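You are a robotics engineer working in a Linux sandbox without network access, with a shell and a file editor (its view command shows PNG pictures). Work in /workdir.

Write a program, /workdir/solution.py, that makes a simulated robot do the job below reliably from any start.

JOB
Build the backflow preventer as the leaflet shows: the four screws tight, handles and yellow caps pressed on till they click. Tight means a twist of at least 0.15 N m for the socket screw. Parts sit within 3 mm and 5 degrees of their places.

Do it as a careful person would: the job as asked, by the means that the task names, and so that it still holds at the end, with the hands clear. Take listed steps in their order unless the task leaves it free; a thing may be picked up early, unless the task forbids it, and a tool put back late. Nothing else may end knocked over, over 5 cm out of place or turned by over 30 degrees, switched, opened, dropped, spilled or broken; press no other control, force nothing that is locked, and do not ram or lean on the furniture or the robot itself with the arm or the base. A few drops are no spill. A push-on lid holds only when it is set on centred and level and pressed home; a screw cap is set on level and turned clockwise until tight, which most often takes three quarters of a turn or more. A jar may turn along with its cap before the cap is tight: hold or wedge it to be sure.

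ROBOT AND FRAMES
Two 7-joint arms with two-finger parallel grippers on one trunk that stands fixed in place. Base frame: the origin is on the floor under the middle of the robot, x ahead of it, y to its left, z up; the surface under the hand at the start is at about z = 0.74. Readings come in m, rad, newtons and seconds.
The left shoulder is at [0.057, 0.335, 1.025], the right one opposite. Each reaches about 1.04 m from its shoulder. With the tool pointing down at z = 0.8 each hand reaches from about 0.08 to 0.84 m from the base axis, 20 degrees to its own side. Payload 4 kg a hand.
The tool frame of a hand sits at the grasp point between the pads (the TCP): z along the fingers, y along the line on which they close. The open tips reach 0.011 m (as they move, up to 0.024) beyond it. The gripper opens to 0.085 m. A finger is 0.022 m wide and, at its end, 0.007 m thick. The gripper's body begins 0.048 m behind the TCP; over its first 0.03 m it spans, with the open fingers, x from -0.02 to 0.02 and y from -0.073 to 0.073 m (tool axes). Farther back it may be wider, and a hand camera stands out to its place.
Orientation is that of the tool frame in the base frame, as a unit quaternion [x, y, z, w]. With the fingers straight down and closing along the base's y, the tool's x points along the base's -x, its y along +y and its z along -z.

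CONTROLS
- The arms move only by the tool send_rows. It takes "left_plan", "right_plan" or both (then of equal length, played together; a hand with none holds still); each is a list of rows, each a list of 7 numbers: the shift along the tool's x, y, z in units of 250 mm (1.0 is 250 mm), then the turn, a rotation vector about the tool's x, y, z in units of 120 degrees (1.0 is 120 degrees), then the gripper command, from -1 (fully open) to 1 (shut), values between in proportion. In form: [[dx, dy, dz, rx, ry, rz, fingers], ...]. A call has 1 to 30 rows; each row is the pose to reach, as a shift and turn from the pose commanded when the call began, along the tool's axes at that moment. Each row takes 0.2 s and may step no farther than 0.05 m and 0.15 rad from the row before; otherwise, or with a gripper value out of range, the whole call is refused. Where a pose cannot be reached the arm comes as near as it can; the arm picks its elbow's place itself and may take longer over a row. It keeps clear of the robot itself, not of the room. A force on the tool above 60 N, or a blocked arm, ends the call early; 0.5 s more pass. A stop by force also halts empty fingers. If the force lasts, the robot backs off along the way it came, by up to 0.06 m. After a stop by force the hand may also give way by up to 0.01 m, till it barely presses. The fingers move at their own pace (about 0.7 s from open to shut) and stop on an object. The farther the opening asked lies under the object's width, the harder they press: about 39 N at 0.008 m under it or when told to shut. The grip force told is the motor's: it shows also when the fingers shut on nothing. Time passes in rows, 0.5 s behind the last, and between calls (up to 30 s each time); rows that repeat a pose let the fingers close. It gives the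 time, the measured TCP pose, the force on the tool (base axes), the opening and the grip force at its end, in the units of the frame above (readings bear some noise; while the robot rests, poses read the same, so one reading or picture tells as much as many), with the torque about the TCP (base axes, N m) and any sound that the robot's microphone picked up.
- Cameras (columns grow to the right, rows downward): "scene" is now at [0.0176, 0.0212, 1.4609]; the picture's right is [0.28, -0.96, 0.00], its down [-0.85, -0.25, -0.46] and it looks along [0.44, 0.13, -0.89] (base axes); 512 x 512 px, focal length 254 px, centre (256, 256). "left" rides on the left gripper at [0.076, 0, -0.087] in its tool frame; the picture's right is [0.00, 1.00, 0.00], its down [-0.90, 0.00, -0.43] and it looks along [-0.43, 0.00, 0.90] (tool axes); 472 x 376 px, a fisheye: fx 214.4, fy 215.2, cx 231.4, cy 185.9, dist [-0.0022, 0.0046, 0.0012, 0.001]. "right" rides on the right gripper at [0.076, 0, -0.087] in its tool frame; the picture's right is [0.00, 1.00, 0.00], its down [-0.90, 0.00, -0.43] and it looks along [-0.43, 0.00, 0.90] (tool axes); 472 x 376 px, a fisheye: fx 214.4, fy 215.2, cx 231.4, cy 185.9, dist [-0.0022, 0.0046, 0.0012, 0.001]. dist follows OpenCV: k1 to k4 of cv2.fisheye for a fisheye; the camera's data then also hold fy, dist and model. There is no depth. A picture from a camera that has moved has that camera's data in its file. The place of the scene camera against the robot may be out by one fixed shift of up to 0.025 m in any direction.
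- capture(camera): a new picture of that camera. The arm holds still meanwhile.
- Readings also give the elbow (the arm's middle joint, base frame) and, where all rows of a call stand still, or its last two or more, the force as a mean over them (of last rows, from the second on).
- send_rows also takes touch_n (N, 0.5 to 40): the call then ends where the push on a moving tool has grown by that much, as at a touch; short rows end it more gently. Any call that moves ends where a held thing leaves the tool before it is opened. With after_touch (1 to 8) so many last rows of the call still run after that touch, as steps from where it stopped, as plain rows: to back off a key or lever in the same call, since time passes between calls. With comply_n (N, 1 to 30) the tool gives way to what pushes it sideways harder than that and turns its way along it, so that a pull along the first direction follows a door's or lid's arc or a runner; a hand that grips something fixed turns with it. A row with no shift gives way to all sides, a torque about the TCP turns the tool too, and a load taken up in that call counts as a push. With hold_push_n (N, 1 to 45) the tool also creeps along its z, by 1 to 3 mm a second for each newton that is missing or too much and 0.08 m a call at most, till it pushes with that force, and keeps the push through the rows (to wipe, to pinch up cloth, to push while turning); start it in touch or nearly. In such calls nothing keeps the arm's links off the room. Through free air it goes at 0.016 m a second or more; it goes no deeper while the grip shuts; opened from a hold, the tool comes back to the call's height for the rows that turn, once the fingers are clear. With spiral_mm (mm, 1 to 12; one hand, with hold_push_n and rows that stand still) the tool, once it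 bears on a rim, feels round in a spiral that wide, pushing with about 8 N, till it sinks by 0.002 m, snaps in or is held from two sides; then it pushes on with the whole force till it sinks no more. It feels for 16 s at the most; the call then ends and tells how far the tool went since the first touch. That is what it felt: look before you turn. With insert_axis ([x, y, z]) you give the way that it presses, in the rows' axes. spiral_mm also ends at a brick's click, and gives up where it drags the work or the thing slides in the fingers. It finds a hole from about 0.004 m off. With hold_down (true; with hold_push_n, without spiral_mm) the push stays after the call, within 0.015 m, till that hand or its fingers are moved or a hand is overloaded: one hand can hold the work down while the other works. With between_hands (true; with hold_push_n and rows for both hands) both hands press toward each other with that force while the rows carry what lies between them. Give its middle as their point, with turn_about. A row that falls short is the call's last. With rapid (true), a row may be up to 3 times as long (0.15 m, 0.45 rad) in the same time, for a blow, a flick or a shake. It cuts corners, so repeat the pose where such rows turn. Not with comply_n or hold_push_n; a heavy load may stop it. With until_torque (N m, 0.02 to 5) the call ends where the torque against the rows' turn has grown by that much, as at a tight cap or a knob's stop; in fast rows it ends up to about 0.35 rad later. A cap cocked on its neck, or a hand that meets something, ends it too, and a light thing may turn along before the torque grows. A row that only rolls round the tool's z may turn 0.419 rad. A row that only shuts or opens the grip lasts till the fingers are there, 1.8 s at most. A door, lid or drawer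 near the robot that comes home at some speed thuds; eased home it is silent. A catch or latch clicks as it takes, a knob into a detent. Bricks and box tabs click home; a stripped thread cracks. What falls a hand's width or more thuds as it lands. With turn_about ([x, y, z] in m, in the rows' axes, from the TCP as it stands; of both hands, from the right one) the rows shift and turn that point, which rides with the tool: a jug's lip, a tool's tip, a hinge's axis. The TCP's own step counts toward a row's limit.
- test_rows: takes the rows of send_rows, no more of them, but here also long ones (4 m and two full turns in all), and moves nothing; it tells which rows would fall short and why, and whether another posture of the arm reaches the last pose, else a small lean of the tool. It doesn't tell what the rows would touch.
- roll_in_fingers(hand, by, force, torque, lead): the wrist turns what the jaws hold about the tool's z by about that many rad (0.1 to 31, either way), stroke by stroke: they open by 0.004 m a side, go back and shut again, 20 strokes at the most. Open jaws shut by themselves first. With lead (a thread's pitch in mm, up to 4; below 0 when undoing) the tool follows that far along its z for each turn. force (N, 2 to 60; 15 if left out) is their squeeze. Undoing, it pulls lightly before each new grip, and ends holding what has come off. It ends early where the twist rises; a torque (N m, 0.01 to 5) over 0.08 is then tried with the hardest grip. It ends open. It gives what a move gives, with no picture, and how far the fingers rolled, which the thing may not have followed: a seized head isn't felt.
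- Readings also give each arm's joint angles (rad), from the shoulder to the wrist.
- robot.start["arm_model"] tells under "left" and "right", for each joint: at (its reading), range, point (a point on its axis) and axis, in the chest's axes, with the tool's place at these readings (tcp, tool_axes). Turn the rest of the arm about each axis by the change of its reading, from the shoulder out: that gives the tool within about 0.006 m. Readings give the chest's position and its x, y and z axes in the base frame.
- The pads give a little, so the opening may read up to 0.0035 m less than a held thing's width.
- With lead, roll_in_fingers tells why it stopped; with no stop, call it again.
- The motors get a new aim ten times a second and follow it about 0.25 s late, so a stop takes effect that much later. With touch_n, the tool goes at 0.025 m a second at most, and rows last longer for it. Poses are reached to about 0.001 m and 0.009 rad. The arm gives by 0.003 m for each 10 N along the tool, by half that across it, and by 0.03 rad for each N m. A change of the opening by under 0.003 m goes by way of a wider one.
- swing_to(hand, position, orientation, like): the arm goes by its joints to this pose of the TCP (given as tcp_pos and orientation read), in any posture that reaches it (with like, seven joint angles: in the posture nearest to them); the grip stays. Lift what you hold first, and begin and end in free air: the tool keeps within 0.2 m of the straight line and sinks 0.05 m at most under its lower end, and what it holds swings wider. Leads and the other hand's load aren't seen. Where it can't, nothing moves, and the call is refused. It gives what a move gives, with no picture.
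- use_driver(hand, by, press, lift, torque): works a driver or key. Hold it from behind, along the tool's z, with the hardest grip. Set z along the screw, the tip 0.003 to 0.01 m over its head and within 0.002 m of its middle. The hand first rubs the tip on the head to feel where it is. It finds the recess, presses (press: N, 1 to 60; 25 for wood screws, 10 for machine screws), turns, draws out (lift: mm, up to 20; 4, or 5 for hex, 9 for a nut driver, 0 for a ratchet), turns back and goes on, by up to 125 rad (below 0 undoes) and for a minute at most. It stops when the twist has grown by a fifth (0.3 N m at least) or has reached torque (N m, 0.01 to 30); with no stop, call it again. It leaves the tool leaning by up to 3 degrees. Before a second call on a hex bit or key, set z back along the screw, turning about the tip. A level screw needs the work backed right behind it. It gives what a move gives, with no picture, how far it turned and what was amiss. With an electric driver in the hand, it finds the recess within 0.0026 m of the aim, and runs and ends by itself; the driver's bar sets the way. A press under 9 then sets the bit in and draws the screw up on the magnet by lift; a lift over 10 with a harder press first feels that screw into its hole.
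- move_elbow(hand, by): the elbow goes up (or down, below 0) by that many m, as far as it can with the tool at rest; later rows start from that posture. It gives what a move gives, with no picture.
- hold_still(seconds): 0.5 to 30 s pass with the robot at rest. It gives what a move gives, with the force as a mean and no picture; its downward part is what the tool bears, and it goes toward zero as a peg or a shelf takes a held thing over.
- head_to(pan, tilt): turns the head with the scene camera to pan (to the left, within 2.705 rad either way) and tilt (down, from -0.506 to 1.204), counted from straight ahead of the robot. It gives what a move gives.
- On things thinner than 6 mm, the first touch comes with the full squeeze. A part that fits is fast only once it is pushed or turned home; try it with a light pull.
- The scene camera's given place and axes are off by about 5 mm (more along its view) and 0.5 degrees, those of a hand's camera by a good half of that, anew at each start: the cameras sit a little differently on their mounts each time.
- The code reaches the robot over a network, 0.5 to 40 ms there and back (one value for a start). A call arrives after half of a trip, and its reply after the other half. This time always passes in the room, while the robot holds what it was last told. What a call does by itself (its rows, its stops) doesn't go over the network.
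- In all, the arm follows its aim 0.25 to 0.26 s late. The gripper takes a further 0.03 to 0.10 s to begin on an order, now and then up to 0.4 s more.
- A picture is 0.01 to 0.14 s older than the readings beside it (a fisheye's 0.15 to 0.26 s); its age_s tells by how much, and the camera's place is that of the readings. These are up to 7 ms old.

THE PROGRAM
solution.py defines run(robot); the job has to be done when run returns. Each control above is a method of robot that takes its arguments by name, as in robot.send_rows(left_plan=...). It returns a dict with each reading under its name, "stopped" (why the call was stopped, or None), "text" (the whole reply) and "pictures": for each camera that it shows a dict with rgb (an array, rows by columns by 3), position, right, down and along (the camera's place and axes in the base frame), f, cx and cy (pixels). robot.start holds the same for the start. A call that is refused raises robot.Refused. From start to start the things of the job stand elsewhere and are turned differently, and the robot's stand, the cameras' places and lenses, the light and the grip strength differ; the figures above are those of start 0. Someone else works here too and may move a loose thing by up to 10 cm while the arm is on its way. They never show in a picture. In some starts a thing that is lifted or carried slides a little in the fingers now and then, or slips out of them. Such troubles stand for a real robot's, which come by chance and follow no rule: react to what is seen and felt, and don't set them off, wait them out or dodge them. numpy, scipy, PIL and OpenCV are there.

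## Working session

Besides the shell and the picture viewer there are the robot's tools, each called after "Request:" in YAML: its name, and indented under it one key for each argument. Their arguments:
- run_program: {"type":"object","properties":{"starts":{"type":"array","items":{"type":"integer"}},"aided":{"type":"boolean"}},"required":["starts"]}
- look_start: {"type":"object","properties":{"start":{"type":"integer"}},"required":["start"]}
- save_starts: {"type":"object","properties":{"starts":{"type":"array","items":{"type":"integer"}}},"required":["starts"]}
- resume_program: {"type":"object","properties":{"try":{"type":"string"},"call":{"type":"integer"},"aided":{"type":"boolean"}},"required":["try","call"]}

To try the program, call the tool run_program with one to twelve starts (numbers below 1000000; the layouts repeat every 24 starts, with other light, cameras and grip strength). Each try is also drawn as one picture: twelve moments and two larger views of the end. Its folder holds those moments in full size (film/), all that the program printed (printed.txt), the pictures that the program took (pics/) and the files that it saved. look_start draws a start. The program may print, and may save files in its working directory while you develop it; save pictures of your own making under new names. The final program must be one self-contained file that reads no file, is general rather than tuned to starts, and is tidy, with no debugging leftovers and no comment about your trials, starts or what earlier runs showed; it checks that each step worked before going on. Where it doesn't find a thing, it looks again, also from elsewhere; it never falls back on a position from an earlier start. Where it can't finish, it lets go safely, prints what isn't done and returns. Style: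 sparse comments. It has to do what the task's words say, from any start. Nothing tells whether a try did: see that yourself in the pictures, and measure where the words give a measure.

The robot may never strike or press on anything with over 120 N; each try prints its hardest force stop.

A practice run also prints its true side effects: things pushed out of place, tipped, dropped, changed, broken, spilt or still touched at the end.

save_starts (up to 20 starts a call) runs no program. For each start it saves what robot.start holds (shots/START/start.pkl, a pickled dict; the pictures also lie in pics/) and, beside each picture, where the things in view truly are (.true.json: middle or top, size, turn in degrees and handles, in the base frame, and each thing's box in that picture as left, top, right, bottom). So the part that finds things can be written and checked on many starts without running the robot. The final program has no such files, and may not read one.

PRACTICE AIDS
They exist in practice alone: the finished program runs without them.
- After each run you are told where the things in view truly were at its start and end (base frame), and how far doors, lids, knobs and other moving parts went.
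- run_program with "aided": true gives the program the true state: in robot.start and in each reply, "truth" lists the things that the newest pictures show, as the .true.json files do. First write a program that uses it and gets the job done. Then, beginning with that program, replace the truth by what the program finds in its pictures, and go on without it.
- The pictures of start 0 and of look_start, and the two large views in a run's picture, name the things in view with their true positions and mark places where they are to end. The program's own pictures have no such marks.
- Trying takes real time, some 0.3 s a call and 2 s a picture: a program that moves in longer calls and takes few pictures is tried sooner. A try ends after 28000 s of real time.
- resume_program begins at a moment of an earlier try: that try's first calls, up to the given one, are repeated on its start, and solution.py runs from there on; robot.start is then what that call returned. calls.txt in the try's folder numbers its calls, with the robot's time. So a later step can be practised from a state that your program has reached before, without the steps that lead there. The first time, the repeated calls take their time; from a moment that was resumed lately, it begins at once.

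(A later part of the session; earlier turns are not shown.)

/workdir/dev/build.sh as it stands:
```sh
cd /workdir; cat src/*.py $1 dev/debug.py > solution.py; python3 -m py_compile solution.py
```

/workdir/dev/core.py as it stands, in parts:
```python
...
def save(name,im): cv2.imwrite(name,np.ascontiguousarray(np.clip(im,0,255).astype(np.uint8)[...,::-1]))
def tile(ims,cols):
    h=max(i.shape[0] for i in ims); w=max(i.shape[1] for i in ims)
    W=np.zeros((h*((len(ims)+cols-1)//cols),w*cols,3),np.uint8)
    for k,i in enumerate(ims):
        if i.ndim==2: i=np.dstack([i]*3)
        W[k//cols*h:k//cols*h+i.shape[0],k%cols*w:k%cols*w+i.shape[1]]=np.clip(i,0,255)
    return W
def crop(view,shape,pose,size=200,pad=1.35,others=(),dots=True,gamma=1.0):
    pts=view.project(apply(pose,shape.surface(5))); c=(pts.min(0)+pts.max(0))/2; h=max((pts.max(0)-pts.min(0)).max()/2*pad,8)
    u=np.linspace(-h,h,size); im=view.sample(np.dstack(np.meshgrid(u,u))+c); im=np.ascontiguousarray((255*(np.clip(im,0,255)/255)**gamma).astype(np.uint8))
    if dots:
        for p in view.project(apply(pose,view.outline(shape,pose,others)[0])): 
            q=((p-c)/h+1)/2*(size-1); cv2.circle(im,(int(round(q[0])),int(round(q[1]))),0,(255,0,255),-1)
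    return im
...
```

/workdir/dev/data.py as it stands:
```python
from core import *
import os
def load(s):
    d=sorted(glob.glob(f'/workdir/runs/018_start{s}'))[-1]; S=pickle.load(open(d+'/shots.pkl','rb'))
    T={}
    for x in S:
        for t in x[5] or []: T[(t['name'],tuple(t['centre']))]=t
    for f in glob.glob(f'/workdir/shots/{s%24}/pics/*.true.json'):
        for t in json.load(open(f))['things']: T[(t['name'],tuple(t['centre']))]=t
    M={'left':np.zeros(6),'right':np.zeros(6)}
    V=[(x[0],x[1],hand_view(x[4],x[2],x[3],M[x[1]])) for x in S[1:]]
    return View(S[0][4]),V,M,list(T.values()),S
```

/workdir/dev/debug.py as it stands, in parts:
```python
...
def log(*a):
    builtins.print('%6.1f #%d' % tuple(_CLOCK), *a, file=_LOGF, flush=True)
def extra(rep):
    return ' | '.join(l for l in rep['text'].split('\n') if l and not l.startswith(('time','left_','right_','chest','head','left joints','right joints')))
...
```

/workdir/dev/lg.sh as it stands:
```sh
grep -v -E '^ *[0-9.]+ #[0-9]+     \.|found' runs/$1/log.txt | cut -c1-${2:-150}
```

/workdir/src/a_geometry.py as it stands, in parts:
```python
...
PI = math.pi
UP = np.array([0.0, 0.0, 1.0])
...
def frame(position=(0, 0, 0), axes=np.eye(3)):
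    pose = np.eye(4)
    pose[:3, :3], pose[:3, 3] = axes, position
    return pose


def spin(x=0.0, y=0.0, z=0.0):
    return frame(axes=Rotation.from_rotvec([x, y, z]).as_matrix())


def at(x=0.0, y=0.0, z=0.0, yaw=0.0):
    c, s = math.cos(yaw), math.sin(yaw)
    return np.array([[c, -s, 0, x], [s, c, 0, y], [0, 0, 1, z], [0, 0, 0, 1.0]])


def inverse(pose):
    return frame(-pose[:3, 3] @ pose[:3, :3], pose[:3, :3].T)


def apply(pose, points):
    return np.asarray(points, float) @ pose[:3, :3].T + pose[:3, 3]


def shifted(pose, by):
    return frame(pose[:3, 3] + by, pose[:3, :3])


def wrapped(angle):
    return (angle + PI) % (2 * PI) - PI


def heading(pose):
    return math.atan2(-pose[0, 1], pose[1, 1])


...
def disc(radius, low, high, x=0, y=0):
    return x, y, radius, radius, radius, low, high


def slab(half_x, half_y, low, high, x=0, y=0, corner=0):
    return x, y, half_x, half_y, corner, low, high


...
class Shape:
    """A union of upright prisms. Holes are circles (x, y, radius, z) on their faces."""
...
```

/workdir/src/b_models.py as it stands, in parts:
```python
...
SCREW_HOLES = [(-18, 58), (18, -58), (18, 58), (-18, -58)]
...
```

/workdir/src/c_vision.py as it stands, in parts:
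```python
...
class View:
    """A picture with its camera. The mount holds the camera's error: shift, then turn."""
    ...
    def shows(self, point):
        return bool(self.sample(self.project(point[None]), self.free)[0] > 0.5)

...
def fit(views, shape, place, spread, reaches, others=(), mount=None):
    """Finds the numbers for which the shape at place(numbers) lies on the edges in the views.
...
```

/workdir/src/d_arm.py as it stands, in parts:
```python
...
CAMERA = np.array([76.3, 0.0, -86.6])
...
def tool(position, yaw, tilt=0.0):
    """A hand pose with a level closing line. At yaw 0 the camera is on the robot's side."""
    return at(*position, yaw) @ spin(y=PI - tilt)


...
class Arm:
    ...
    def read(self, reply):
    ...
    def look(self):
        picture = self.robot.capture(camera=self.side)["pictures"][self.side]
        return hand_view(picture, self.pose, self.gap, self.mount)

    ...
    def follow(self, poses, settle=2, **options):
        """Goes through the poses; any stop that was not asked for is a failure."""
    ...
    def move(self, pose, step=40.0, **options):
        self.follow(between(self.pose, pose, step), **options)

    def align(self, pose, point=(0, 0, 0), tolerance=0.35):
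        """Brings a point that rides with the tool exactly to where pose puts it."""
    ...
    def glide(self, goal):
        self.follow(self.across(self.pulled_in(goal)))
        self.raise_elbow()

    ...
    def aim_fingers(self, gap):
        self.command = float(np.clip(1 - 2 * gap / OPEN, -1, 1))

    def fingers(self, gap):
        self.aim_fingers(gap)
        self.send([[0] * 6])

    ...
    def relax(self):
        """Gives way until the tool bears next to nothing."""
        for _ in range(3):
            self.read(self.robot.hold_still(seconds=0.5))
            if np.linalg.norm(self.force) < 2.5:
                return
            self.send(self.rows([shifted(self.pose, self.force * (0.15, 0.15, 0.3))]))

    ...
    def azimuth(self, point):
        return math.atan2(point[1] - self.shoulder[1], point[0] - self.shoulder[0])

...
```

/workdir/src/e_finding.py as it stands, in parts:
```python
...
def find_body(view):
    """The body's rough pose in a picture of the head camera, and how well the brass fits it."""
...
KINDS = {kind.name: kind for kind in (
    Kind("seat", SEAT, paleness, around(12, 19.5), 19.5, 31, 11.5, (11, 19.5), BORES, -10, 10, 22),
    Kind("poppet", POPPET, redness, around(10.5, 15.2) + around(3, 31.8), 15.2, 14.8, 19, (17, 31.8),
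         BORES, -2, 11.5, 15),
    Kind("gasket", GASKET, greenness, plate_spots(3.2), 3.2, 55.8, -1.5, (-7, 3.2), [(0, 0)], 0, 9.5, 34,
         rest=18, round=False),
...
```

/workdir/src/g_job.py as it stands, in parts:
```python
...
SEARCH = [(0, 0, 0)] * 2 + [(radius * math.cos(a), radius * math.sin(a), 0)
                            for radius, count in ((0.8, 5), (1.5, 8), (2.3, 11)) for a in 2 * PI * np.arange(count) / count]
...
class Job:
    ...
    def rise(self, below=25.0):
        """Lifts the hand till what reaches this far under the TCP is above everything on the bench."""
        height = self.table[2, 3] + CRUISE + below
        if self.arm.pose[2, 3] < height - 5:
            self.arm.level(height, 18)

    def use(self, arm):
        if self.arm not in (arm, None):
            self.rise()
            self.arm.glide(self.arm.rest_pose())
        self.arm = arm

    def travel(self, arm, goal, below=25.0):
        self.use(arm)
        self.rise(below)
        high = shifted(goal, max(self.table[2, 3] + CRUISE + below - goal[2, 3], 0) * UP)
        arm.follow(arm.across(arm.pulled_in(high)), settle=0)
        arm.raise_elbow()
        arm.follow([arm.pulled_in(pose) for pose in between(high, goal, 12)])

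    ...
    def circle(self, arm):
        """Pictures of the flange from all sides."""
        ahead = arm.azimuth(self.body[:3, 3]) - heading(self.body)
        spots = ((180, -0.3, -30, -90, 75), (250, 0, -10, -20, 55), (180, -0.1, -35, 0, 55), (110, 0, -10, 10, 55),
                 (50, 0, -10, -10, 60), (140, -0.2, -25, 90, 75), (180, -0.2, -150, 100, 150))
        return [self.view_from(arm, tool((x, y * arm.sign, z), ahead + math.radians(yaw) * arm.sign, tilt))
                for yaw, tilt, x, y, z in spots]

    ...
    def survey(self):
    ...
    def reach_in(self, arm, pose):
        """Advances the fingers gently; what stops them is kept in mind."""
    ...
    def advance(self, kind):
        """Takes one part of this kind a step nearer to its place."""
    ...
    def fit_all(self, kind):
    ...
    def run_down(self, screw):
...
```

```bash
cd /workdir; cat dev/t23.py | head -30; cat > dev/t29.py <<'E'
from data import *
for s in range(24):
    T={}
    for f in glob.glob(f'/workdir/shots/{s}/pics/*.true.json'):
        for t in json.load(open(f))['things']: T[t['name']]=t
    b=[t for n,t in T.items() if 'body' in n]; k=T.get('tee hex key') or T.get('key block')
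    if not b: print(s,'nobody',k and k['centre']); continue
    b=b[0]; B=at(*(np.array(b['centre'])*1000),np.radians(b['yaw']+90))@at(12,0)
    d=[[int(np.hypot(*(apply(B,(x,y,0))[:2]-(57,335*sg)))) for x,y in SCREW_HOLES] for sg in (1,-1)]
    kk=k and np.array(k['centre'][:2])*1000
    print(s,B[:2,3].round(),b['yaw'],'L',max(d[0]),'R',max(d[1]),'key',k and (apply(inverse(B),[*kk,0])[:2].round(),k['yaw'],[int(np.hypot(*(kk-(57,335*sg)))) for sg in (1,-1)]))
E
python3 dev/t29.py
```

```text
from data import *
C=pickle.load(open('v/cal24.pkl','rb'))
NAMES={'check seat':'seat','check poppet':'poppet','cover gasket':'gasket','domed cover':'cover','socket screw':'screw','wing handle':'handle','test cap':'cap'}
import data
class R:
    def __init__(s,st): s.start=st
def truejob(s):
    if not os.path.exists(f'v/T{s}.pkl'): pickle.dump(load(s)[3],open(f'v/T{s}.pkl','wb'))
    T=pickle.load(open(f'v/T{s}.pkl','rb')); b,MM,lf=C[s][:3]; b=b.copy(); b[2,3]=800
    J=Job(R(pickle.load(open(f'shots/{s}/start.pkl','rb')))); J.body=b
    J.leaflet = plane(lf @ spin(y=LEAFLET_LEAN - PI / 2) @ at(165, 0), 165, 300, 7).reshape(-1, 3)
    for t in T:
        if t['name'] in NAMES:
            k=KINDS[NAMES[t['name']]]; p=Part(k,at(t['centre'][0]*1000,t['centre'][1]*1000,740+k.rest,np.radians(t['yaw']+90)))
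            if not any(distance(p.pose,q.pose)<5 for q in J.loose): J.loose.append(p)
    return J
if __name__=='__main__':
  for s in range(12):
    J=truejob(s)
    for p in J.loose:
        q=inverse(J.body)@p.pose; d=BODY.signed_distance(apply(q,p.kind.points)).min()
        if d<12:
            sur=Surroundings(np.vstack([apply(J.body,BODY_POINTS),J.leaflet]),np.zeros((0,3)),p.pose[:3,3])
            g=grasps(J.arms,p,J.body,sur)
            print(s,p.kind.name,q[:2,3].round(),'%.0f'%np.degrees(wrapped(2*heading(q))/2),'d %.1f'%d,{(a.side[0],t):round(c[0]) for (a,t),c in g.items()} if len(g)<5 else min(round(c[0]) for c in g.values()))
0 nobody [0.498, 0.356, 0.808]
1 nobody [0.539, 0.314, 0.808]
2 nobody None
3 nobody None
4 nobody [0.598, 0.36, 0.808]
5 nobody [0.563, 0.165, 0.808]
6 nobody None
7 nobody None
8 nobody None
9 nobody [0.589, 0.174, 0.808]
10 nobody [0.484, 0.261, 0.808]
11 nobody None
12 nobody None
13 nobody None
14 nobody [0.601, 0.223, 0.808]
15 nobody [0.581, 0.2, 0.808]
16 nobody None
17 nobody [0.578, 0.35, 0.808]
18 nobody [0.613, 0.313, 0.808]
19 nobody None
20 nobody [0.642, 0.308, 0.808]
21 nobody [0.577, 0.249, 0.808]
22 nobody [0.534, 0.403, 0.808]
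23 nobody [0.491, 0.361, 0.808]
```

```bash
cd /workdir; export OMP_NUM_THREADS=1 OPENBLAS_NUM_THREADS=1; cat > dev/t29.py <<'E'
from data import *
for s in range(12,24):
    st=pickle.load(open(f'shots/{s}/start.pkl','rb'))
    sc,B=find_body(View(st['pictures']['scene']))
    d=[[int(np.hypot(*(apply(B,(x,y,0))[:2]-(57,335*sg)))) for x,y in SCREW_HOLES] for sg in (1,-1)]
    print(s,'%.2f'%sc,B[:2,3].round(),round(np.degrees(heading(B))),'L',max(d[0]),'R',max(d[1]),end='; ')
KEY=Shape([slab(48,8,107.9,108,corner=2),disc(7,86,100),disc(3.3,32,86),slab(45,27,-10,32)],[(0,0,4.2,32)])
ims=[]
for s in (7,0,4,8):
    sc,V,M,T,S=load(s); C=pickle.load(open('v/cal24.pkl','rb'))
    for k in M: M[k][:]=C[s][1][k]
    k=[t for t in T if t['name']=='tee hex key'][0]
    pose=at(*(np.array(k['centre'])*1000-(0,0,58)),np.radians(k['yaw']))
    vs=sorted([v for _,_,v in V if v.shows(pose[:3,3]+108*UP) and v.shows(pose[:3,3])],key=lambda v:np.linalg.norm(v.eye-pose[:3,3]))
    print(s,len(vs),end=' ')
    for v in vs[:1]: ims.append(crop(v,KEY,pose,400,1.05))
save('v/a.png',tile(ims,2))
E
python3 dev/t29.py
```

```text
12 0.70 [672.  76.] 0 L 707 R 787; 13 0.71 [616.  20.] 0 L 687 R 709; 14 0.79 [596. -12.] 0 L 688 R 674; 15 0.70 [560.  -8.] 0 L 657 R 647; 16 0.64 [664. 168.] 0 L 664 R 839; 17 0.73 [552.  80.] 0 L 600 R 697; 18 0.77 [584.  88.] 0 L 624 R 726; 19 0.70 [616.  32.] 0 L 680 R 716; 20 0.75 [668. 100.] 0 L 693 R 799; 21 0.76 [496.  40.] 0 L 577 R 629; 22 0.74 [680. 161.] 48 L 706 R 825; 23 0.75 [668. 161.] 46 L 695 R 813; 7 4 0 7 4 5 8 2 
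```

View /workdir/v/a.png

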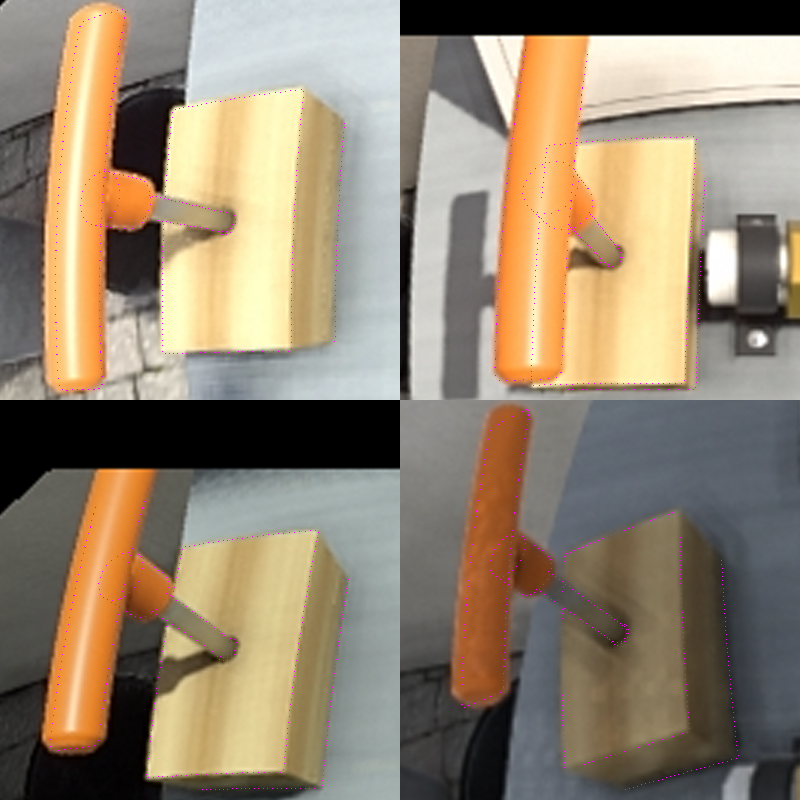

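```bash
cd /workdir; cat > dev/x5.py <<'E'
BAR = Shape([disc(8, -47, 47)])
def run(robot):
    job = Job(robot); job.survey()
    job.fit_all(KINDS['cover']); job.advance(KINDS['screw'])
    screw = job.fitted[-1]
    arm = job.arms[0]
    def truth(name, near=None):
        rep = robot.capture(camera='left')
        for t in rep.get('truth', ()):
            if t['name'] == name and (near is None or np.linalg.norm(np.array(t['centre'][:2]) * 1000 - near[:2]) < 8): return t
    def short(t): return t and (t['centre'], t['yaw'], t['tilt'])
    job.use(arm); arm.aim_fingers(85); job.rise(60)
    arm.glide(job.body @ tool((-20, 230, 200), PI, -0.2) @ frame(-CAMERA))
    t = truth('tee hex key'); key = at(*(np.array(t['centre']) * 1000 - (0, 0, 58)), np.radians(t['yaw']))
    key[2, 3] = 750
    yaw = min((0, PI), key=lambda y: abs(wrapped(heading(key) + y - arm.azimuth(key[:3, 3]) - PI)))
    key = key @ at(yaw=yaw)
    hold = tool((0, 0, 108 - 2), 0, 0)
    arm.aim_fingers(34); job.travel(arm, key @ hold @ at(z=-50), 70)
    LIE = at(z=108) @ spin(y=PI / 2)
    n = fit([arm.look()], BAR, lambda n: key @ at(n[0], n[1], 0, n[2]) @ LIE, [3, 3, 0.05], (4, 3, 2, 1.5))
    log('X bar fit', n, short(t))
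    key = key @ at(n[0], n[1], 0, n[2]); grasp = key @ hold
    job.reach_in(arm, grasp); arm.align(grasp, (0, 0, 0), 0.4); arm.fingers(0)
    held = inverse(arm.pose) @ key
    log('X gripped', arm.gap, arm.force, held[:3, 3], short(truth('tee hex key')))
    for k in range(4):
        arm.move(shifted(grasp, 12 * (k + 1) * UP), 4, settle=0); log('X lift', arm.force, (arm.pose - grasp)[:3, 3])
    log('X lifted', short(truth('tee hex key')), arm.pose[:3, 3], short(truth('key block')))
    top = apply(screw.pose, (0, 0, 33))
    def over(lift, dyaw=0, off=(0, 0, 0)): return at(*(top + lift * UP + off), arm.azimuth(top) + PI + dyaw) @ inverse(held)
    job.travel(arm, over(5), 115); arm.align(over(5), held[:3, 3], 0.5)
    log('X over', short(truth('tee hex key')), apply(arm.pose, held[:3, 3]), short(truth('socket screw', top)))
    for k in range(5):
        t0 = arm.reply['time']
        arm.read(robot.use_driver(hand='left', by=60, press=10, lift=5, torque=0.3)); text = extra(arm.reply)
        log('X driver', '%.0f s' % (arm.reply['time'] - t0), text[:400], apply(arm.pose, held[:3, 3]), 'lean %.3f' % math.acos(-arm.pose[2, 2]), arm.force, short(truth('tee hex key')), short(truth('socket screw', top)))
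        if 'torque' in text or 'twist' in text: break
        tip = apply(arm.pose, held[:3, 3]); arm.move(shifted(arm.pose, 4 * UP)); top[:2] = tip[:2]; top[2] = tip[2] - 1
        arm.move(over(5))
    job.rise(115)
    top = apply(screw.pose, (0, 0, 33 - 10.5))
    arm.move(over(8), 10); arm.align(over(8), held[:3, 3], 0.3)
    log('X over', short(truth('tee hex key')), apply(arm.pose, held[:3, 3]), short(truth('socket screw', top)))
    for rep_ in range(3):
      for a in range(0, 60, 10):
        line = over(0, -math.radians(a))
        arm.move(shifted(line, 3 * UP), 10, settle=0); arm.align(shifted(line, 3 * UP), held[:3, 3], 0.4)
        arm.follow([shifted(line, z * UP) for z in (1.5, 0, -1.5, -3, -4.5, -6)], 1, touch_n=4)
        log('X peck', a, '%.1f' % np.degrees(heading(arm.pose)), apply(arm.pose, held[:3, 3]) - top, arm.force)
        arm.move(shifted(arm.pose, 7 * UP), settle=0)
    log('X after', short(truth('tee hex key')), apply(arm.pose, held[:3, 3]), short(truth('socket screw', top)))
    job.travel(arm, shifted(grasp, 40 * UP), 115)
    log('X back', short(truth('tee hex key')), apply(arm.pose, held[:3, 3]), short(truth('key block')), key[:3, 3])
    for aside in SEARCH:
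        line = shifted(grasp, aside)
        arm.follow([shifted(line, z * UP) for z in (35, 33.5, 32, 30.5, 29)], 1, touch_n=4)
        h = arm.pose[2, 3] - grasp[2, 3]; log('X hole %.1f' % h, (arm.pose - grasp)[:2, 3], arm.force)
        if h < 30:
            arm.move(shifted(line, -2 * UP), 3, touch_n=6, settle=0); log('X down', (arm.pose - grasp)[:3, 3], arm.force); break
    arm.relax(); arm.fingers(30); job.rise(70)
    log('X end', short(truth('tee hex key')), short(truth('key block')))
E
bash dev/build.sh dev/x5.py
```

```text
(no output)
```

Request:
run_program:
  starts: [1,7]
  aided: true

```text
start 1: the program crashed; ended at 546 s after 159 calls; force stops 0; side effects: bf key is still touched; picture: runs/024_start1/film.png
truly, at the start (base frame, m): check seat middle [0.407, 0.187, 0.75], turned 128.0 degrees; check poppet middle [0.428, 0.126, 0.756], turned 15.0 degrees; check seat middle [0.303, -0.075, 0.75], turned -61.0 degrees; check poppet middle [0.341, 0.207, 0.756], turned -20.0 degrees; cover gasket middle [0.432, 0.298, 0.759], turned -103.0 degrees; domed cover middle [0.307, 0.333, 0.756], turned -58.0 degrees; socket screw middle [0.38, -0.102, 0.756], turned -109.0 degrees; socket screw middle [0.312, 0.036, 0.756], turned -33.0 degrees; socket screw middle [0.38, 0.134, 0.756], turned 35.0 degrees; wing handle middle [0.314, -0.15, 0.749], turned -9.0 degrees; wing handle middle [0.409, 0.022, 0.749], turned 21.0 degrees; test cap middle [0.304, 0.135, 0.748], turned 57.0 degrees; test cap middle [0.362, -0.03, 0.748], turned -84.0 degrees; test cap middle [0.496, 0.134, 0.748], turned -154.0 degrees; tee hex key middle [0.539, 0.314, 0.808], turned 4.0 degrees; screw block middle [0.43, -0.095, 0.753], turned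 -90.0 degrees
truly, at the end (base frame, m): check seat middle [0.407, 0.187, 0.75], turned 128.0 degrees; check poppet middle [0.428, 0.126, 0.756], turned 15.0 degrees; check seat middle [0.303, -0.075, 0.75], turned -61.0 degrees; check poppet middle [0.341, 0.207, 0.756], turned -20.0 degrees; cover gasket middle [0.432, 0.298, 0.759], turned -103.0 degrees; domed cover middle [0.547, 0.09, 0.816], turned -91.0 degrees; socket screw middle [0.38, -0.102, 0.756], turned -109.0 degrees; socket screw middle [0.527, 0.032, 0.813], turned -127.0 degrees; socket screw middle [0.38, 0.134, 0.756], turned 35.0 degrees; wing handle middle [0.314, -0.15, 0.749], turned -9.0 degrees; wing handle middle [0.409, 0.022, 0.749], turned 21.0 degrees; test cap middle [0.362, -0.03, 0.748], turned -84.0 degrees; test cap middle [0.496, 0.134, 0.748], turned -154.0 degrees; tee hex key middle [0.526, 0.032, 0.887], turned -32.0 degrees; screw block middle [0.43, -0.095, 0.753], turned -90.0 degrees; backflow leaflet middle [0.774, 0.09, 0.873], turned -100.0 degrees
Traceback (most recent call last):
  File "solution.py", line 1503, in run
    try: _run(Spy(robot))
         ~~~~^^^^^^^^^^^^
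  File "solution.py", line 1456, in run
    arm.move(shifted(line, 3 * UP), 10, settle=0); arm.align(shifted(line, 3 * UP), held[:3, 3], 0.4)
                                                   ~~~~~~~~~^^^^^^^^^^^^^^^^^^^^^^^^^^^^^^^^^^^^^^^^^
  File "solution.py", line 492, in align
    raise Failed(f"something is in the {self.side} hand's way")
<run_path>.Failed: something is in the left hand's way

start 7: the program crashed; ended at 510 s after 162 calls; force stops 0; side effects: bf key is still touched; picture: runs/024_start7/film.png
truly, at the start (base frame, m): check seat middle [0.392, 0.001, 0.75], turned -31.0 degrees; check poppet middle [0.392, 0.064, 0.756], turned -88.0 degrees; check seat middle [0.49, 0.081, 0.75], turned -53.0 degrees; check poppet middle [0.323, 0.006, 0.756], turned -64.0 degrees; cover gasket middle [0.458, 0.268, 0.759], turned -90.0 degrees; domed cover middle [0.362, 0.344, 0.756], turned -74.0 degrees; socket screw middle [0.527, 0.186, 0.756], turned 68.0 degrees; socket screw middle [0.495, 0.161, 0.756], turned 83.0 degrees; socket screw middle [0.549, 0.077, 0.756], turned -45.0 degrees; socket screw middle [0.615, -0.098, 0.756], turned -129.0 degrees; wing handle middle [0.322, 0.073, 0.749], turned -76.0 degrees; wing handle middle [0.422, -0.08, 0.749], turned 101.0 degrees; test cap middle [0.324, -0.07, 0.748], turned -58.0 degrees; test cap middle [0.535, 0.262, 0.748], turned 69.0 degrees; test cap middle [0.33, -0.199, 0.748], turned -88.0 degrees; yellow plug middle [0.511, -0.208, 0.747], turned -90.0 degrees
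truly, at the end (base frame, m): check seat middle [0.392, 0.001, 0.75], turned -31.0 degrees; check poppet middle [0.392, 0.064, 0.756], turned -88.0 degrees; check seat middle [0.49, 0.081, 0.75], turned -53.0 degrees; check poppet middle [0.323, 0.006, 0.756], turned -64.0 degrees; cover gasket middle [0.458, 0.268, 0.759], turned -90.0 degrees; domed cover middle [0.596, 0.14, 0.816], turned -89.0 degrees; socket screw middle [0.527, 0.186, 0.756], turned 68.0 degrees; socket screw middle [0.495, 0.161, 0.756], turned 83.0 degrees; socket screw middle [0.549, 0.077, 0.756], turned -45.0 degrees; socket screw middle [0.577, 0.082, 0.813], turned 110.0 degrees; wing handle middle [0.322, 0.073, 0.749], turned -76.0 degrees; wing handle middle [0.422, -0.08, 0.749], turned 101.0 degrees; test cap middle [0.324, -0.07, 0.748], turned -58.0 degrees; test cap middle [0.535, 0.262, 0.748], turned 69.0 degrees; test cap middle [0.33, -0.199, 0.748], turned -88.0 degrees; tee hex key middle [0.577, 0.082, 0.886], turned -26.0 degrees
Traceback (most recent call last):
  File "solution.py", line 1503, in run
    try: _run(Spy(robot))
         ~~~~^^^^^^^^^^^^
  File "solution.py", line 1456, in run
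    arm.move(shifted(line, 3 * UP), 10, settle=0); arm.align(shifted(line, 3 * UP), held[:3, 3], 0.4)
                                                   ~~~~~~~~~^^^^^^^^^^^^^^^^^^^^^^^^^^^^^^^^^^^^^^^^^
  File "solution.py", line 492, in align
    raise Failed(f"something is in the {self.side} hand's way")
<run_path>.Failed: something is in the left hand's way
```

```bash
cd /workdir; for s in 1 7; do echo == $s; bash dev/lg.sh 024_start$s 600 | grep -E "X |Error|Fail" | sed 's/  */ /g; s/#[0-9]* X//; s/^ *[0-9.]* //' ; done
```

```text
== 1
 bar fit [-1.23 -0.23 -0.01] ([0.539, 0.314, 0.808], 4.0, 0)
 gripped 15.5 [-0.05 -0.07 0.16] [ -0.17 -0.84 106.3 ] ([0.539, 0.314, 0.808], 4.0, 0)
 lift [-0.1 0.6 -0.5] [ 1.29 0.28 12.1 ]
 lift [ 0.5 0.8 -1.8] [-1.21 0.38 24.5 ]
 lift [-0.2 -0.6 -1.1] [ 0.79 -0.32 35.7 ]
 lift [ 0.1 0. -1.1] [-0.61 0.18 47.9 ]
 lifted ([0.538, 0.314, 0.855], 4.0, 0) [539.6 314.5 903.9] None
 over ([0.526, 0.033, 0.895], -33.0, 0) [527.11 32.02 837. ] ([0.527, 0.032, 0.816], -43.0, 0)
 driver 64 s turned: 10.891 [523.56 33.34 829.73] lean 0.021 [ 0.7 -0.2 -1.3] ([0.527, 0.033, 0.888], 154.0, 1) ([0.527, 0.032, 0.813], -31.0, 0)
 driver 42 s turned: 1.972 | stopped: the bit has left its recess [512.89 49.07 739.24] lean 0.027 [-0.5 -0.5 0.2] ([0.513, 0.052, 0.798], -107.0, 1) None
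 over ([0.525, 0.033, 0.888], -32.0, 0) [526.96 32.62 829.6 ] ([0.527, 0.032, 0.813], -127.0, 0)
raise Failed(f"something is in the {self.side} hand's way")
<run_path>.Failed: something is in the left hand's way
== 7
 bar fit [-0.58 -0.6 -0.01] ([0.561, 0.412, 0.808], -3.0, 0)
 gripped 15.5 [0.08 0.02 0. ] [ 0.18 -0.8 106.2 ] ([0.561, 0.412, 0.808], -3.0, 0)
 lift [-0.5 0.1 -1. ] [ 0.19 1.03 11.2 ]
 lift [ 0.1 -0.1 -0.6] [ 0.19 -0.17 23.8 ]
 lift [-0.6 0.1 -1.8] [-0.11 -0.77 36.6 ]
 lift [ 1.2 0. -0.7] [ 0.69 0.43 48.3 ]
 lifted ([0.562, 0.413, 0.856], -3.0, 0) [562.3 413. 904.3] None
 over ([0.577, 0.081, 0.894], -26.0, 0) [577.45 81.82 836.3 ] ([0.577, 0.082, 0.816], -114.0, 0)
 driver 62 s turned: 10.35 [574.35 82.37 834.32] lean 0.015 [-0.1 1.1 -0.6] ([0.576, 0.083, 0.893], 169.0, 1) ([0.577, 0.082, 0.813], -97.0, 0)
 driver 14 s turned: 0.0 | stopped: the bit has slid off the head [568.06 81.93 825.4 ] lean 0.006 [ 0.1 -0.1 0.1] ([0.567, 0.082, 0.884], -56.0, 0) ([0.577, 0.082, 0.813], 123.0, 0)
 driver 52 s turned: 1.379 | stopped: the bit has left its recess [562.26 95.53 739.61] lean 0.008 [-1. 0.3 -0.1] ([0.561, 0.096, 0.798], -76.0, 0) None
 over ([0.577, 0.081, 0.888], -26.0, 0) [577.1 81.98 829.3 ] ([0.577, 0.082, 0.813], 110.0, 0)
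raise Failed(f"something is in the {self.side} hand's way")
<run_path>.Failed: something is in the left hand's way
```

```bash
cd /workdir; cat > dev/x5.py <<'E'
BAR = Shape([disc(8, -47, 47)])
def run(robot):
    job = Job(robot); job.survey()
    job.fit_all(KINDS['cover']); job.advance(KINDS['screw'])
    screw = job.fitted[-1]
    global SEATED
    SEATED = -11.5
    job.run_down(screw)
    arm = job.arms[0]
    def truth(name, near=None):
        rep = robot.capture(camera='left')
        for t in rep.get('truth', ()):
            if t['name'] == name and (near is None or np.linalg.norm(np.array(t['centre'][:2]) * 1000 - near[:2]) < 8): return t
    def short(t): return t and (t['centre'], t['yaw'], t['tilt'])
    job.use(arm); arm.aim_fingers(85); job.rise(60)
    arm.glide(job.body @ tool((-20, 230, 200), PI, -0.2) @ frame(-CAMERA))
    t = truth('tee hex key'); key = at(*(np.array(t['centre']) * 1000 - (0, 0, 58)), np.radians(t['yaw']))
    key[2, 3] = 750
    yaw = min((0, PI), key=lambda y: abs(wrapped(heading(key) + y - arm.azimuth(key[:3, 3]) - PI)))
    key = key @ at(yaw=yaw)
    hold = tool((0, 0, 108), 0, -0.4) @ at(z=-6)
    arm.aim_fingers(34); job.travel(arm, key @ hold @ at(z=-50), 70)
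    LIE = at(z=108) @ spin(y=PI / 2)
    n = fit([arm.look()], BAR, lambda n: key @ at(n[0], n[1], 0, n[2]) @ LIE, [3, 3, 0.05], (4, 3, 2, 1.5))
    log('X bar fit', n, short(t))
    key = key @ at(n[0], n[1], 0, n[2]); grasp = key @ hold
    job.reach_in(arm, grasp); arm.align(grasp, (0, 0, 0), 0.4); arm.fingers(0)
    held = inverse(arm.pose) @ key
    log('X gripped', arm.gap, arm.force, held[:3, 3], short(truth('tee hex key')))
    held = inverse(hold) @ at(*(inverse(key) @ arm.pose @ inverse(hold))[:3, 3] * (-1, 0, -1))
    arm.move(shifted(grasp, 48 * UP), 4)
    log('X lifted', short(truth('tee hex key')), arm.pose[:3, 3], short(truth('key block')))
    top = apply(screw.pose, (0, 0, 33))
    def over(lift, dyaw=0, off=(0, 0, 0)): return at(*(top + lift * UP + off), arm.azimuth(top) + PI + dyaw) @ inverse(held)
    job.travel(arm, over(8), 115); arm.align(over(8), held[:3, 3], 0.5)
    log('X over', short(truth('tee hex key')), apply(arm.pose, held[:3, 3]), short(truth('socket screw', top)), top)
    rng = np.random.default_rng(1)
    for k in range(72):
        a = (0, 10, 20, 30, 40, 50, 45, 35, 25, 15, 5, 0)[k % 12]
        line = over(0, -math.radians(a - 25), (*rng.uniform(-0.7, 0.7, 2), 0))
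        arm.move(shifted(line, 3.5 * UP), 10, settle=0)
        arm.follow([shifted(line, z * UP) for z in (1.5, 0, -1, -2, -3, -4)], 1, touch_n=4)
        log('Y peck', '%.1f' % np.degrees(heading(arm.pose)), *(apply(arm.pose, held[:3, 3]) - top).round(2), *arm.force, int(bool(arm.stopped)))
        arm.move(shifted(arm.pose, 6 * UP), settle=0)
        if k % 24 == 23: log('X mid', short(truth('tee hex key')), apply(arm.pose, held[:3, 3]), short(truth('socket screw', top)))
    job.travel(arm, shifted(grasp, 40 * UP), 115)
    log('X back', short(truth('tee hex key')), apply(arm.pose, held[:3, 3]), short(truth('key block')), key[:3, 3])
    for aside in SEARCH:
        line = shifted(key @ inverse(held), aside)
        arm.follow([shifted(line, z * UP) for z in (35, 33.5, 32, 30.5, 29)], 1, touch_n=4)
        h = arm.pose[2, 3] - line[2, 3]; log('X hole %.1f' % h, (arm.pose @ held - key)[:2, 3], arm.force)
        if h < 30:
            arm.move(shifted(line, -2 * UP), 3, touch_n=6, settle=0); log('X down', (arm.pose @ held - key)[:3, 3], arm.force); break
    arm.relax(); arm.fingers(30); job.rise(70)
    log('X end', short(truth('tee hex key')), short(truth('key block')))
E
bash dev/build.sh dev/x5.py
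```

```text
(no output)
```

Request:
run_program:
  starts: [1,7]
  aided: true

```text
start 1: the program ran to its end; ended at 660 s after 430 calls; force stops 0; side effects: none; picture: runs/025_start1/film.png
truly, at the start (base frame, m): check seat middle [0.407, 0.187, 0.75], turned 128.0 degrees; check poppet middle [0.428, 0.126, 0.756], turned 15.0 degrees; check seat middle [0.303, -0.075, 0.75], turned -61.0 degrees; check poppet middle [0.341, 0.207, 0.756], turned -20.0 degrees; cover gasket middle [0.432, 0.298, 0.759], turned -103.0 degrees; domed cover middle [0.307, 0.333, 0.756], turned -58.0 degrees; socket screw middle [0.38, -0.102, 0.756], turned -109.0 degrees; socket screw middle [0.312, 0.036, 0.756], turned -33.0 degrees; socket screw middle [0.38, 0.134, 0.756], turned 35.0 degrees; wing handle middle [0.314, -0.15, 0.749], turned -9.0 degrees; wing handle middle [0.409, 0.022, 0.749], turned 21.0 degrees; test cap middle [0.304, 0.135, 0.748], turned 57.0 degrees; test cap middle [0.362, -0.03, 0.748], turned -84.0 degrees; test cap middle [0.496, 0.134, 0.748], turned -154.0 degrees; tee hex key middle [0.539, 0.314, 0.808], turned 4.0 degrees; screw block middle [0.43, -0.095, 0.753], turned -90.0 degrees
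truly, at the end (base frame, m): check seat middle [0.407, 0.187, 0.75], turned 128.0 degrees; check poppet middle [0.428, 0.126, 0.756], turned 15.0 degrees; check seat middle [0.303, -0.075, 0.75], turned -61.0 degrees; check poppet middle [0.341, 0.207, 0.756], turned -20.0 degrees; cover gasket middle [0.432, 0.298, 0.759], turned -103.0 degrees; domed cover middle [0.545, 0.092, 0.816], turned -90.0 degrees; socket screw middle [0.38, -0.102, 0.756], turned -109.0 degrees; socket screw middle [0.596, 0.102, 0.756], turned -89.0 degrees; socket screw middle [0.527, 0.032, 0.805], turned -165.0 degrees; socket screw middle [0.38, 0.134, 0.756], turned 35.0 degrees; wing handle middle [0.314, -0.15, 0.749], turned -9.0 degrees; wing handle middle [0.409, 0.022, 0.749], turned 21.0 degrees; test cap middle [0.304, 0.135, 0.748], turned 57.0 degrees; test cap middle [0.362, -0.03, 0.748], turned -84.0 degrees; test cap middle [0.496, 0.134, 0.748], turned -154.0 degrees; tee hex key middle [0.537, 0.314, 0.808], turned 4.0 degrees

start 7: the program crashed; ended at 168 s after 84 calls; force stops 0; side effects: none; picture: runs/025_start7/film.png
truly, at the start (base frame, m): check seat middle [0.392, 0.001, 0.75], turned -31.0 degrees; check poppet middle [0.392, 0.064, 0.756], turned -88.0 degrees; check seat middle [0.49, 0.081, 0.75], turned -53.0 degrees; check poppet middle [0.323, 0.006, 0.756], turned -64.0 degrees; cover gasket middle [0.458, 0.268, 0.759], turned -90.0 degrees; domed cover middle [0.362, 0.344, 0.756], turned -74.0 degrees; socket screw middle [0.527, 0.186, 0.756], turned 68.0 degrees; socket screw middle [0.495, 0.161, 0.756], turned 83.0 degrees; socket screw middle [0.549, 0.077, 0.756], turned -45.0 degrees; socket screw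 middle [0.615, -0.098, 0.756], turned -129.0 degrees; wing handle middle [0.322, 0.073, 0.749], turned -76.0 degrees; wing handle middle [0.422, -0.08, 0.749], turned 101.0 degrees; test cap middle [0.324, -0.07, 0.748], turned -58.0 degrees; test cap middle [0.535, 0.262, 0.748], turned 69.0 degrees; test cap middle [0.33, -0.199, 0.748], turned -88.0 degrees; yellow plug middle [0.511, -0.208, 0.747], turned -90.0 degrees
truly, at the end (base frame, m): check seat middle [0.392, 0.001, 0.75], turned -31.0 degrees; check poppet middle [0.392, 0.064, 0.756], turned -88.0 degrees; check seat middle [0.49, 0.081, 0.75], turned -53.0 degrees; check poppet middle [0.323, 0.006, 0.756], turned -64.0 degrees; cover gasket middle [0.458, 0.268, 0.759], turned -90.0 degrees; domed cover middle [0.596, 0.139, 0.816], turned -90.0 degrees; socket screw middle [0.527, 0.186, 0.756], turned 68.0 degrees; socket screw middle [0.495, 0.161, 0.756], turned 83.0 degrees; socket screw middle [0.549, 0.077, 0.756], turned -45.0 degrees; socket screw middle [0.615, -0.098, 0.756], turned -129.0 degrees; wing handle middle [0.322, 0.073, 0.749], turned -76.0 degrees; wing handle middle [0.422, -0.08, 0.749], turned 101.0 degrees; test cap middle [0.324, -0.07, 0.748], turned -58.0 degrees; test cap middle [0.535, 0.262, 0.748], turned 69.0 degrees; test cap middle [0.33, -0.199, 0.748], turned -88.0 degrees; screw block middle [0.48, -0.045, 0.753], turned -90.0 degrees
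Traceback (most recent call last):
  File "solution.py", line 1496, in run
    try: _run(Spy(robot))
         ~~~~^^^^^^^^^^^^
  File "solution.py", line 1412, in run
    job.fit_all(KINDS['cover']); job.advance(KINDS['screw'])
                                 ~~~~~~~~~~~^^^^^^^^^^^^^^^^
  File "solution.py", line 1288, in advance
    held = self.pick(part, option)
  File "solution.py", line 1168, in pick
    grasp = self.look_closely(arm, part) @ option.grasp
            ~~~~~~~~~~~~~~~~~^^^^^^^^^^^
  File "solution.py", line 1149, in look_closely
    raise Missing(f"the {kind.name} is not where it was")
<run_path>.Missing: the screw is not where it was
```

```bash
cd /workdir; for s in 1 7; do echo == $s; bash dev/lg.sh 025_start$s 600 | grep -E "X |Error|Fail" | sed 's/  */ /g; s/#[0-9]* X//; s/^ *[0-9.]* //' ; done; cat > dev/t30.py <<'E'
from core import *
ims=[]
for s in (1,7):
    P=np.array([[float(x) for x in l.split('peck')[1].split()] for l in open(f'runs/025_start{s}/log.txt') if 'Y peck' in l])
    im=np.full((400,800,3),255,np.uint8)
    lo,hi=P[:,3].min(),P[:,3].max(); print(s,lo,hi,np.histogram(P[:,3],8))
    for a,x,y,z,*_ in P:
        c=(int(255*(hi-z)/(hi-lo)),0,int(255*(z-lo)/(hi-lo)))
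        cv2.circle(im,(int(200+x*70),int(200-y*70)),5,c,-1); cv2.circle(im,(int(420+(a%60)*6),int(100-z*60)),4,c,-1)
    cv2.circle(im,(200,200),70,(0,0,0)); ims.append(im)
save('v/a.png',np.vstack(ims))
E
python3 dev/t30.py
```

```text
== 1
 bar fit [ 0.33 -0.09 -0. ] ([0.539, 0.314, 0.808], 4.0, 0)
 gripped 15.5 [-0.29 -0.11 -0.04] [-41.73 -0.1 105.57] ([0.539, 0.314, 0.808], 4.0, 0)
 lifted ([0.539, 0.315, 0.857], 4.0, 1) [536.5 314.7 912.1] None
 over ([0.527, 0.033, 0.888], -33.0, 1) [527.2 32.44 829.33] ([0.527, 0.032, 0.805], -165.0, 0) [526.8 32.4 821.53]
 mid ([0.526, 0.034, 0.884], -7.0, 0) [526.27 33.72 826.3 ] ([0.527, 0.032, 0.805], -165.0, 0)
 mid ([0.526, 0.032, 0.884], -7.0, 0) [526.72 32.2 826.31] ([0.527, 0.032, 0.805], -165.0, 0)
 mid ([0.526, 0.032, 0.886], -8.0, 0) [527. 31.31 828.12] ([0.527, 0.032, 0.805], -165.0, 0)
 back ([0.539, 0.314, 0.848], 4.0, 0) [539.52 314.02 790.31] None [538.67 314.07 750. ]
 hole 29.1 [0.55 0.26] [ 0.5 -0.2 -0.2]
 down [ 0.66 -0.55 -0.07] [0. 0.3 3.7]
 end ([0.537, 0.314, 0.808], 4.0, 2) None
== 7
1 -4.61 0.59 (array([ 9,  1,  3,  0,  2, 35,  9, 13]), array([-4.61, -3.96, -3.31, -2.66, -2.01, -1.36, -0.71, -0.06,  0.59]))Traceback (most recent call last):
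  File "/workdir/dev/t30.py", line 6, in <module>
    lo,hi=P[:,3].min(),P[:,3].max(); print(s,lo,hi,np.histogram(P[:,3],8))
          ~^^^^^
IndexError: too many indices for array: array is 1-dimensional, but 2 were indexed
```

```bash
cd /workdir; sed -i 's/for s in (1,7)/for s in (1,)/' dev/t30.py; python3 dev/t30.py >/dev/null; bash dev/lg.sh 025_start7 | tail -22 | grep -E "PLAN|close"; grep found runs/025_start7/log.txt | grep screw; cat > dev/t31.py <<'E'
from core import *
def stream(p):
    f=open(p,'rb')
    while True:
        try: yield pickle.load(f)
        except EOFError: return
if __name__=='__main__':
  a=cv2.imread('v/a.png')[...,::-1]
  caps=[r for n,k,r in stream('runs/025_start1/calls.pkl') if n=='capture' and k['camera']=='left']
  c7=[r for n,k,r in stream('runs/025_start7/calls.pkl') if n=='capture'][-1]
  p=caps[-6]['pictures']['left']['rgb']; q=list(c7['pictures'].values())[0]['rgb']
  save('v/b.png',np.vstack([a,tile([cv2.resize(p[130:330,130:330],(400,400),interpolation=cv2.INTER_CUBIC),cv2.resize(q[100:300,130:330],(400,400),interpolation=cv2.INTER_CUBIC)],2)]))
E
python3 dev/t31.py
```

```text
 157.5 #80 PLAN screw right cost 0.9 tilt 0.00 open 14 [-45.78 -63.55 -60.  ] -> [-18. -58.  -1.]
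 167.9 #84    close look 0.12 [ 3.16 -2.9 ] 0.0
    grasp = self.look_closely(arm, part) @ option.grasp
  File "solution.py", line 1149, in look_closely
  92.9 #56    found screw 0.63 [527.04 185.69 740.  ] -0
  92.9 #56    found screw 0.59 [549.32  76.43 740.  ] -0
  92.9 #56    found screw 0.55 [495.59 160.55 740.  ] -0
  92.9 #56    found screw 0.49 [615.63 -97.6  740.  ] -0
```

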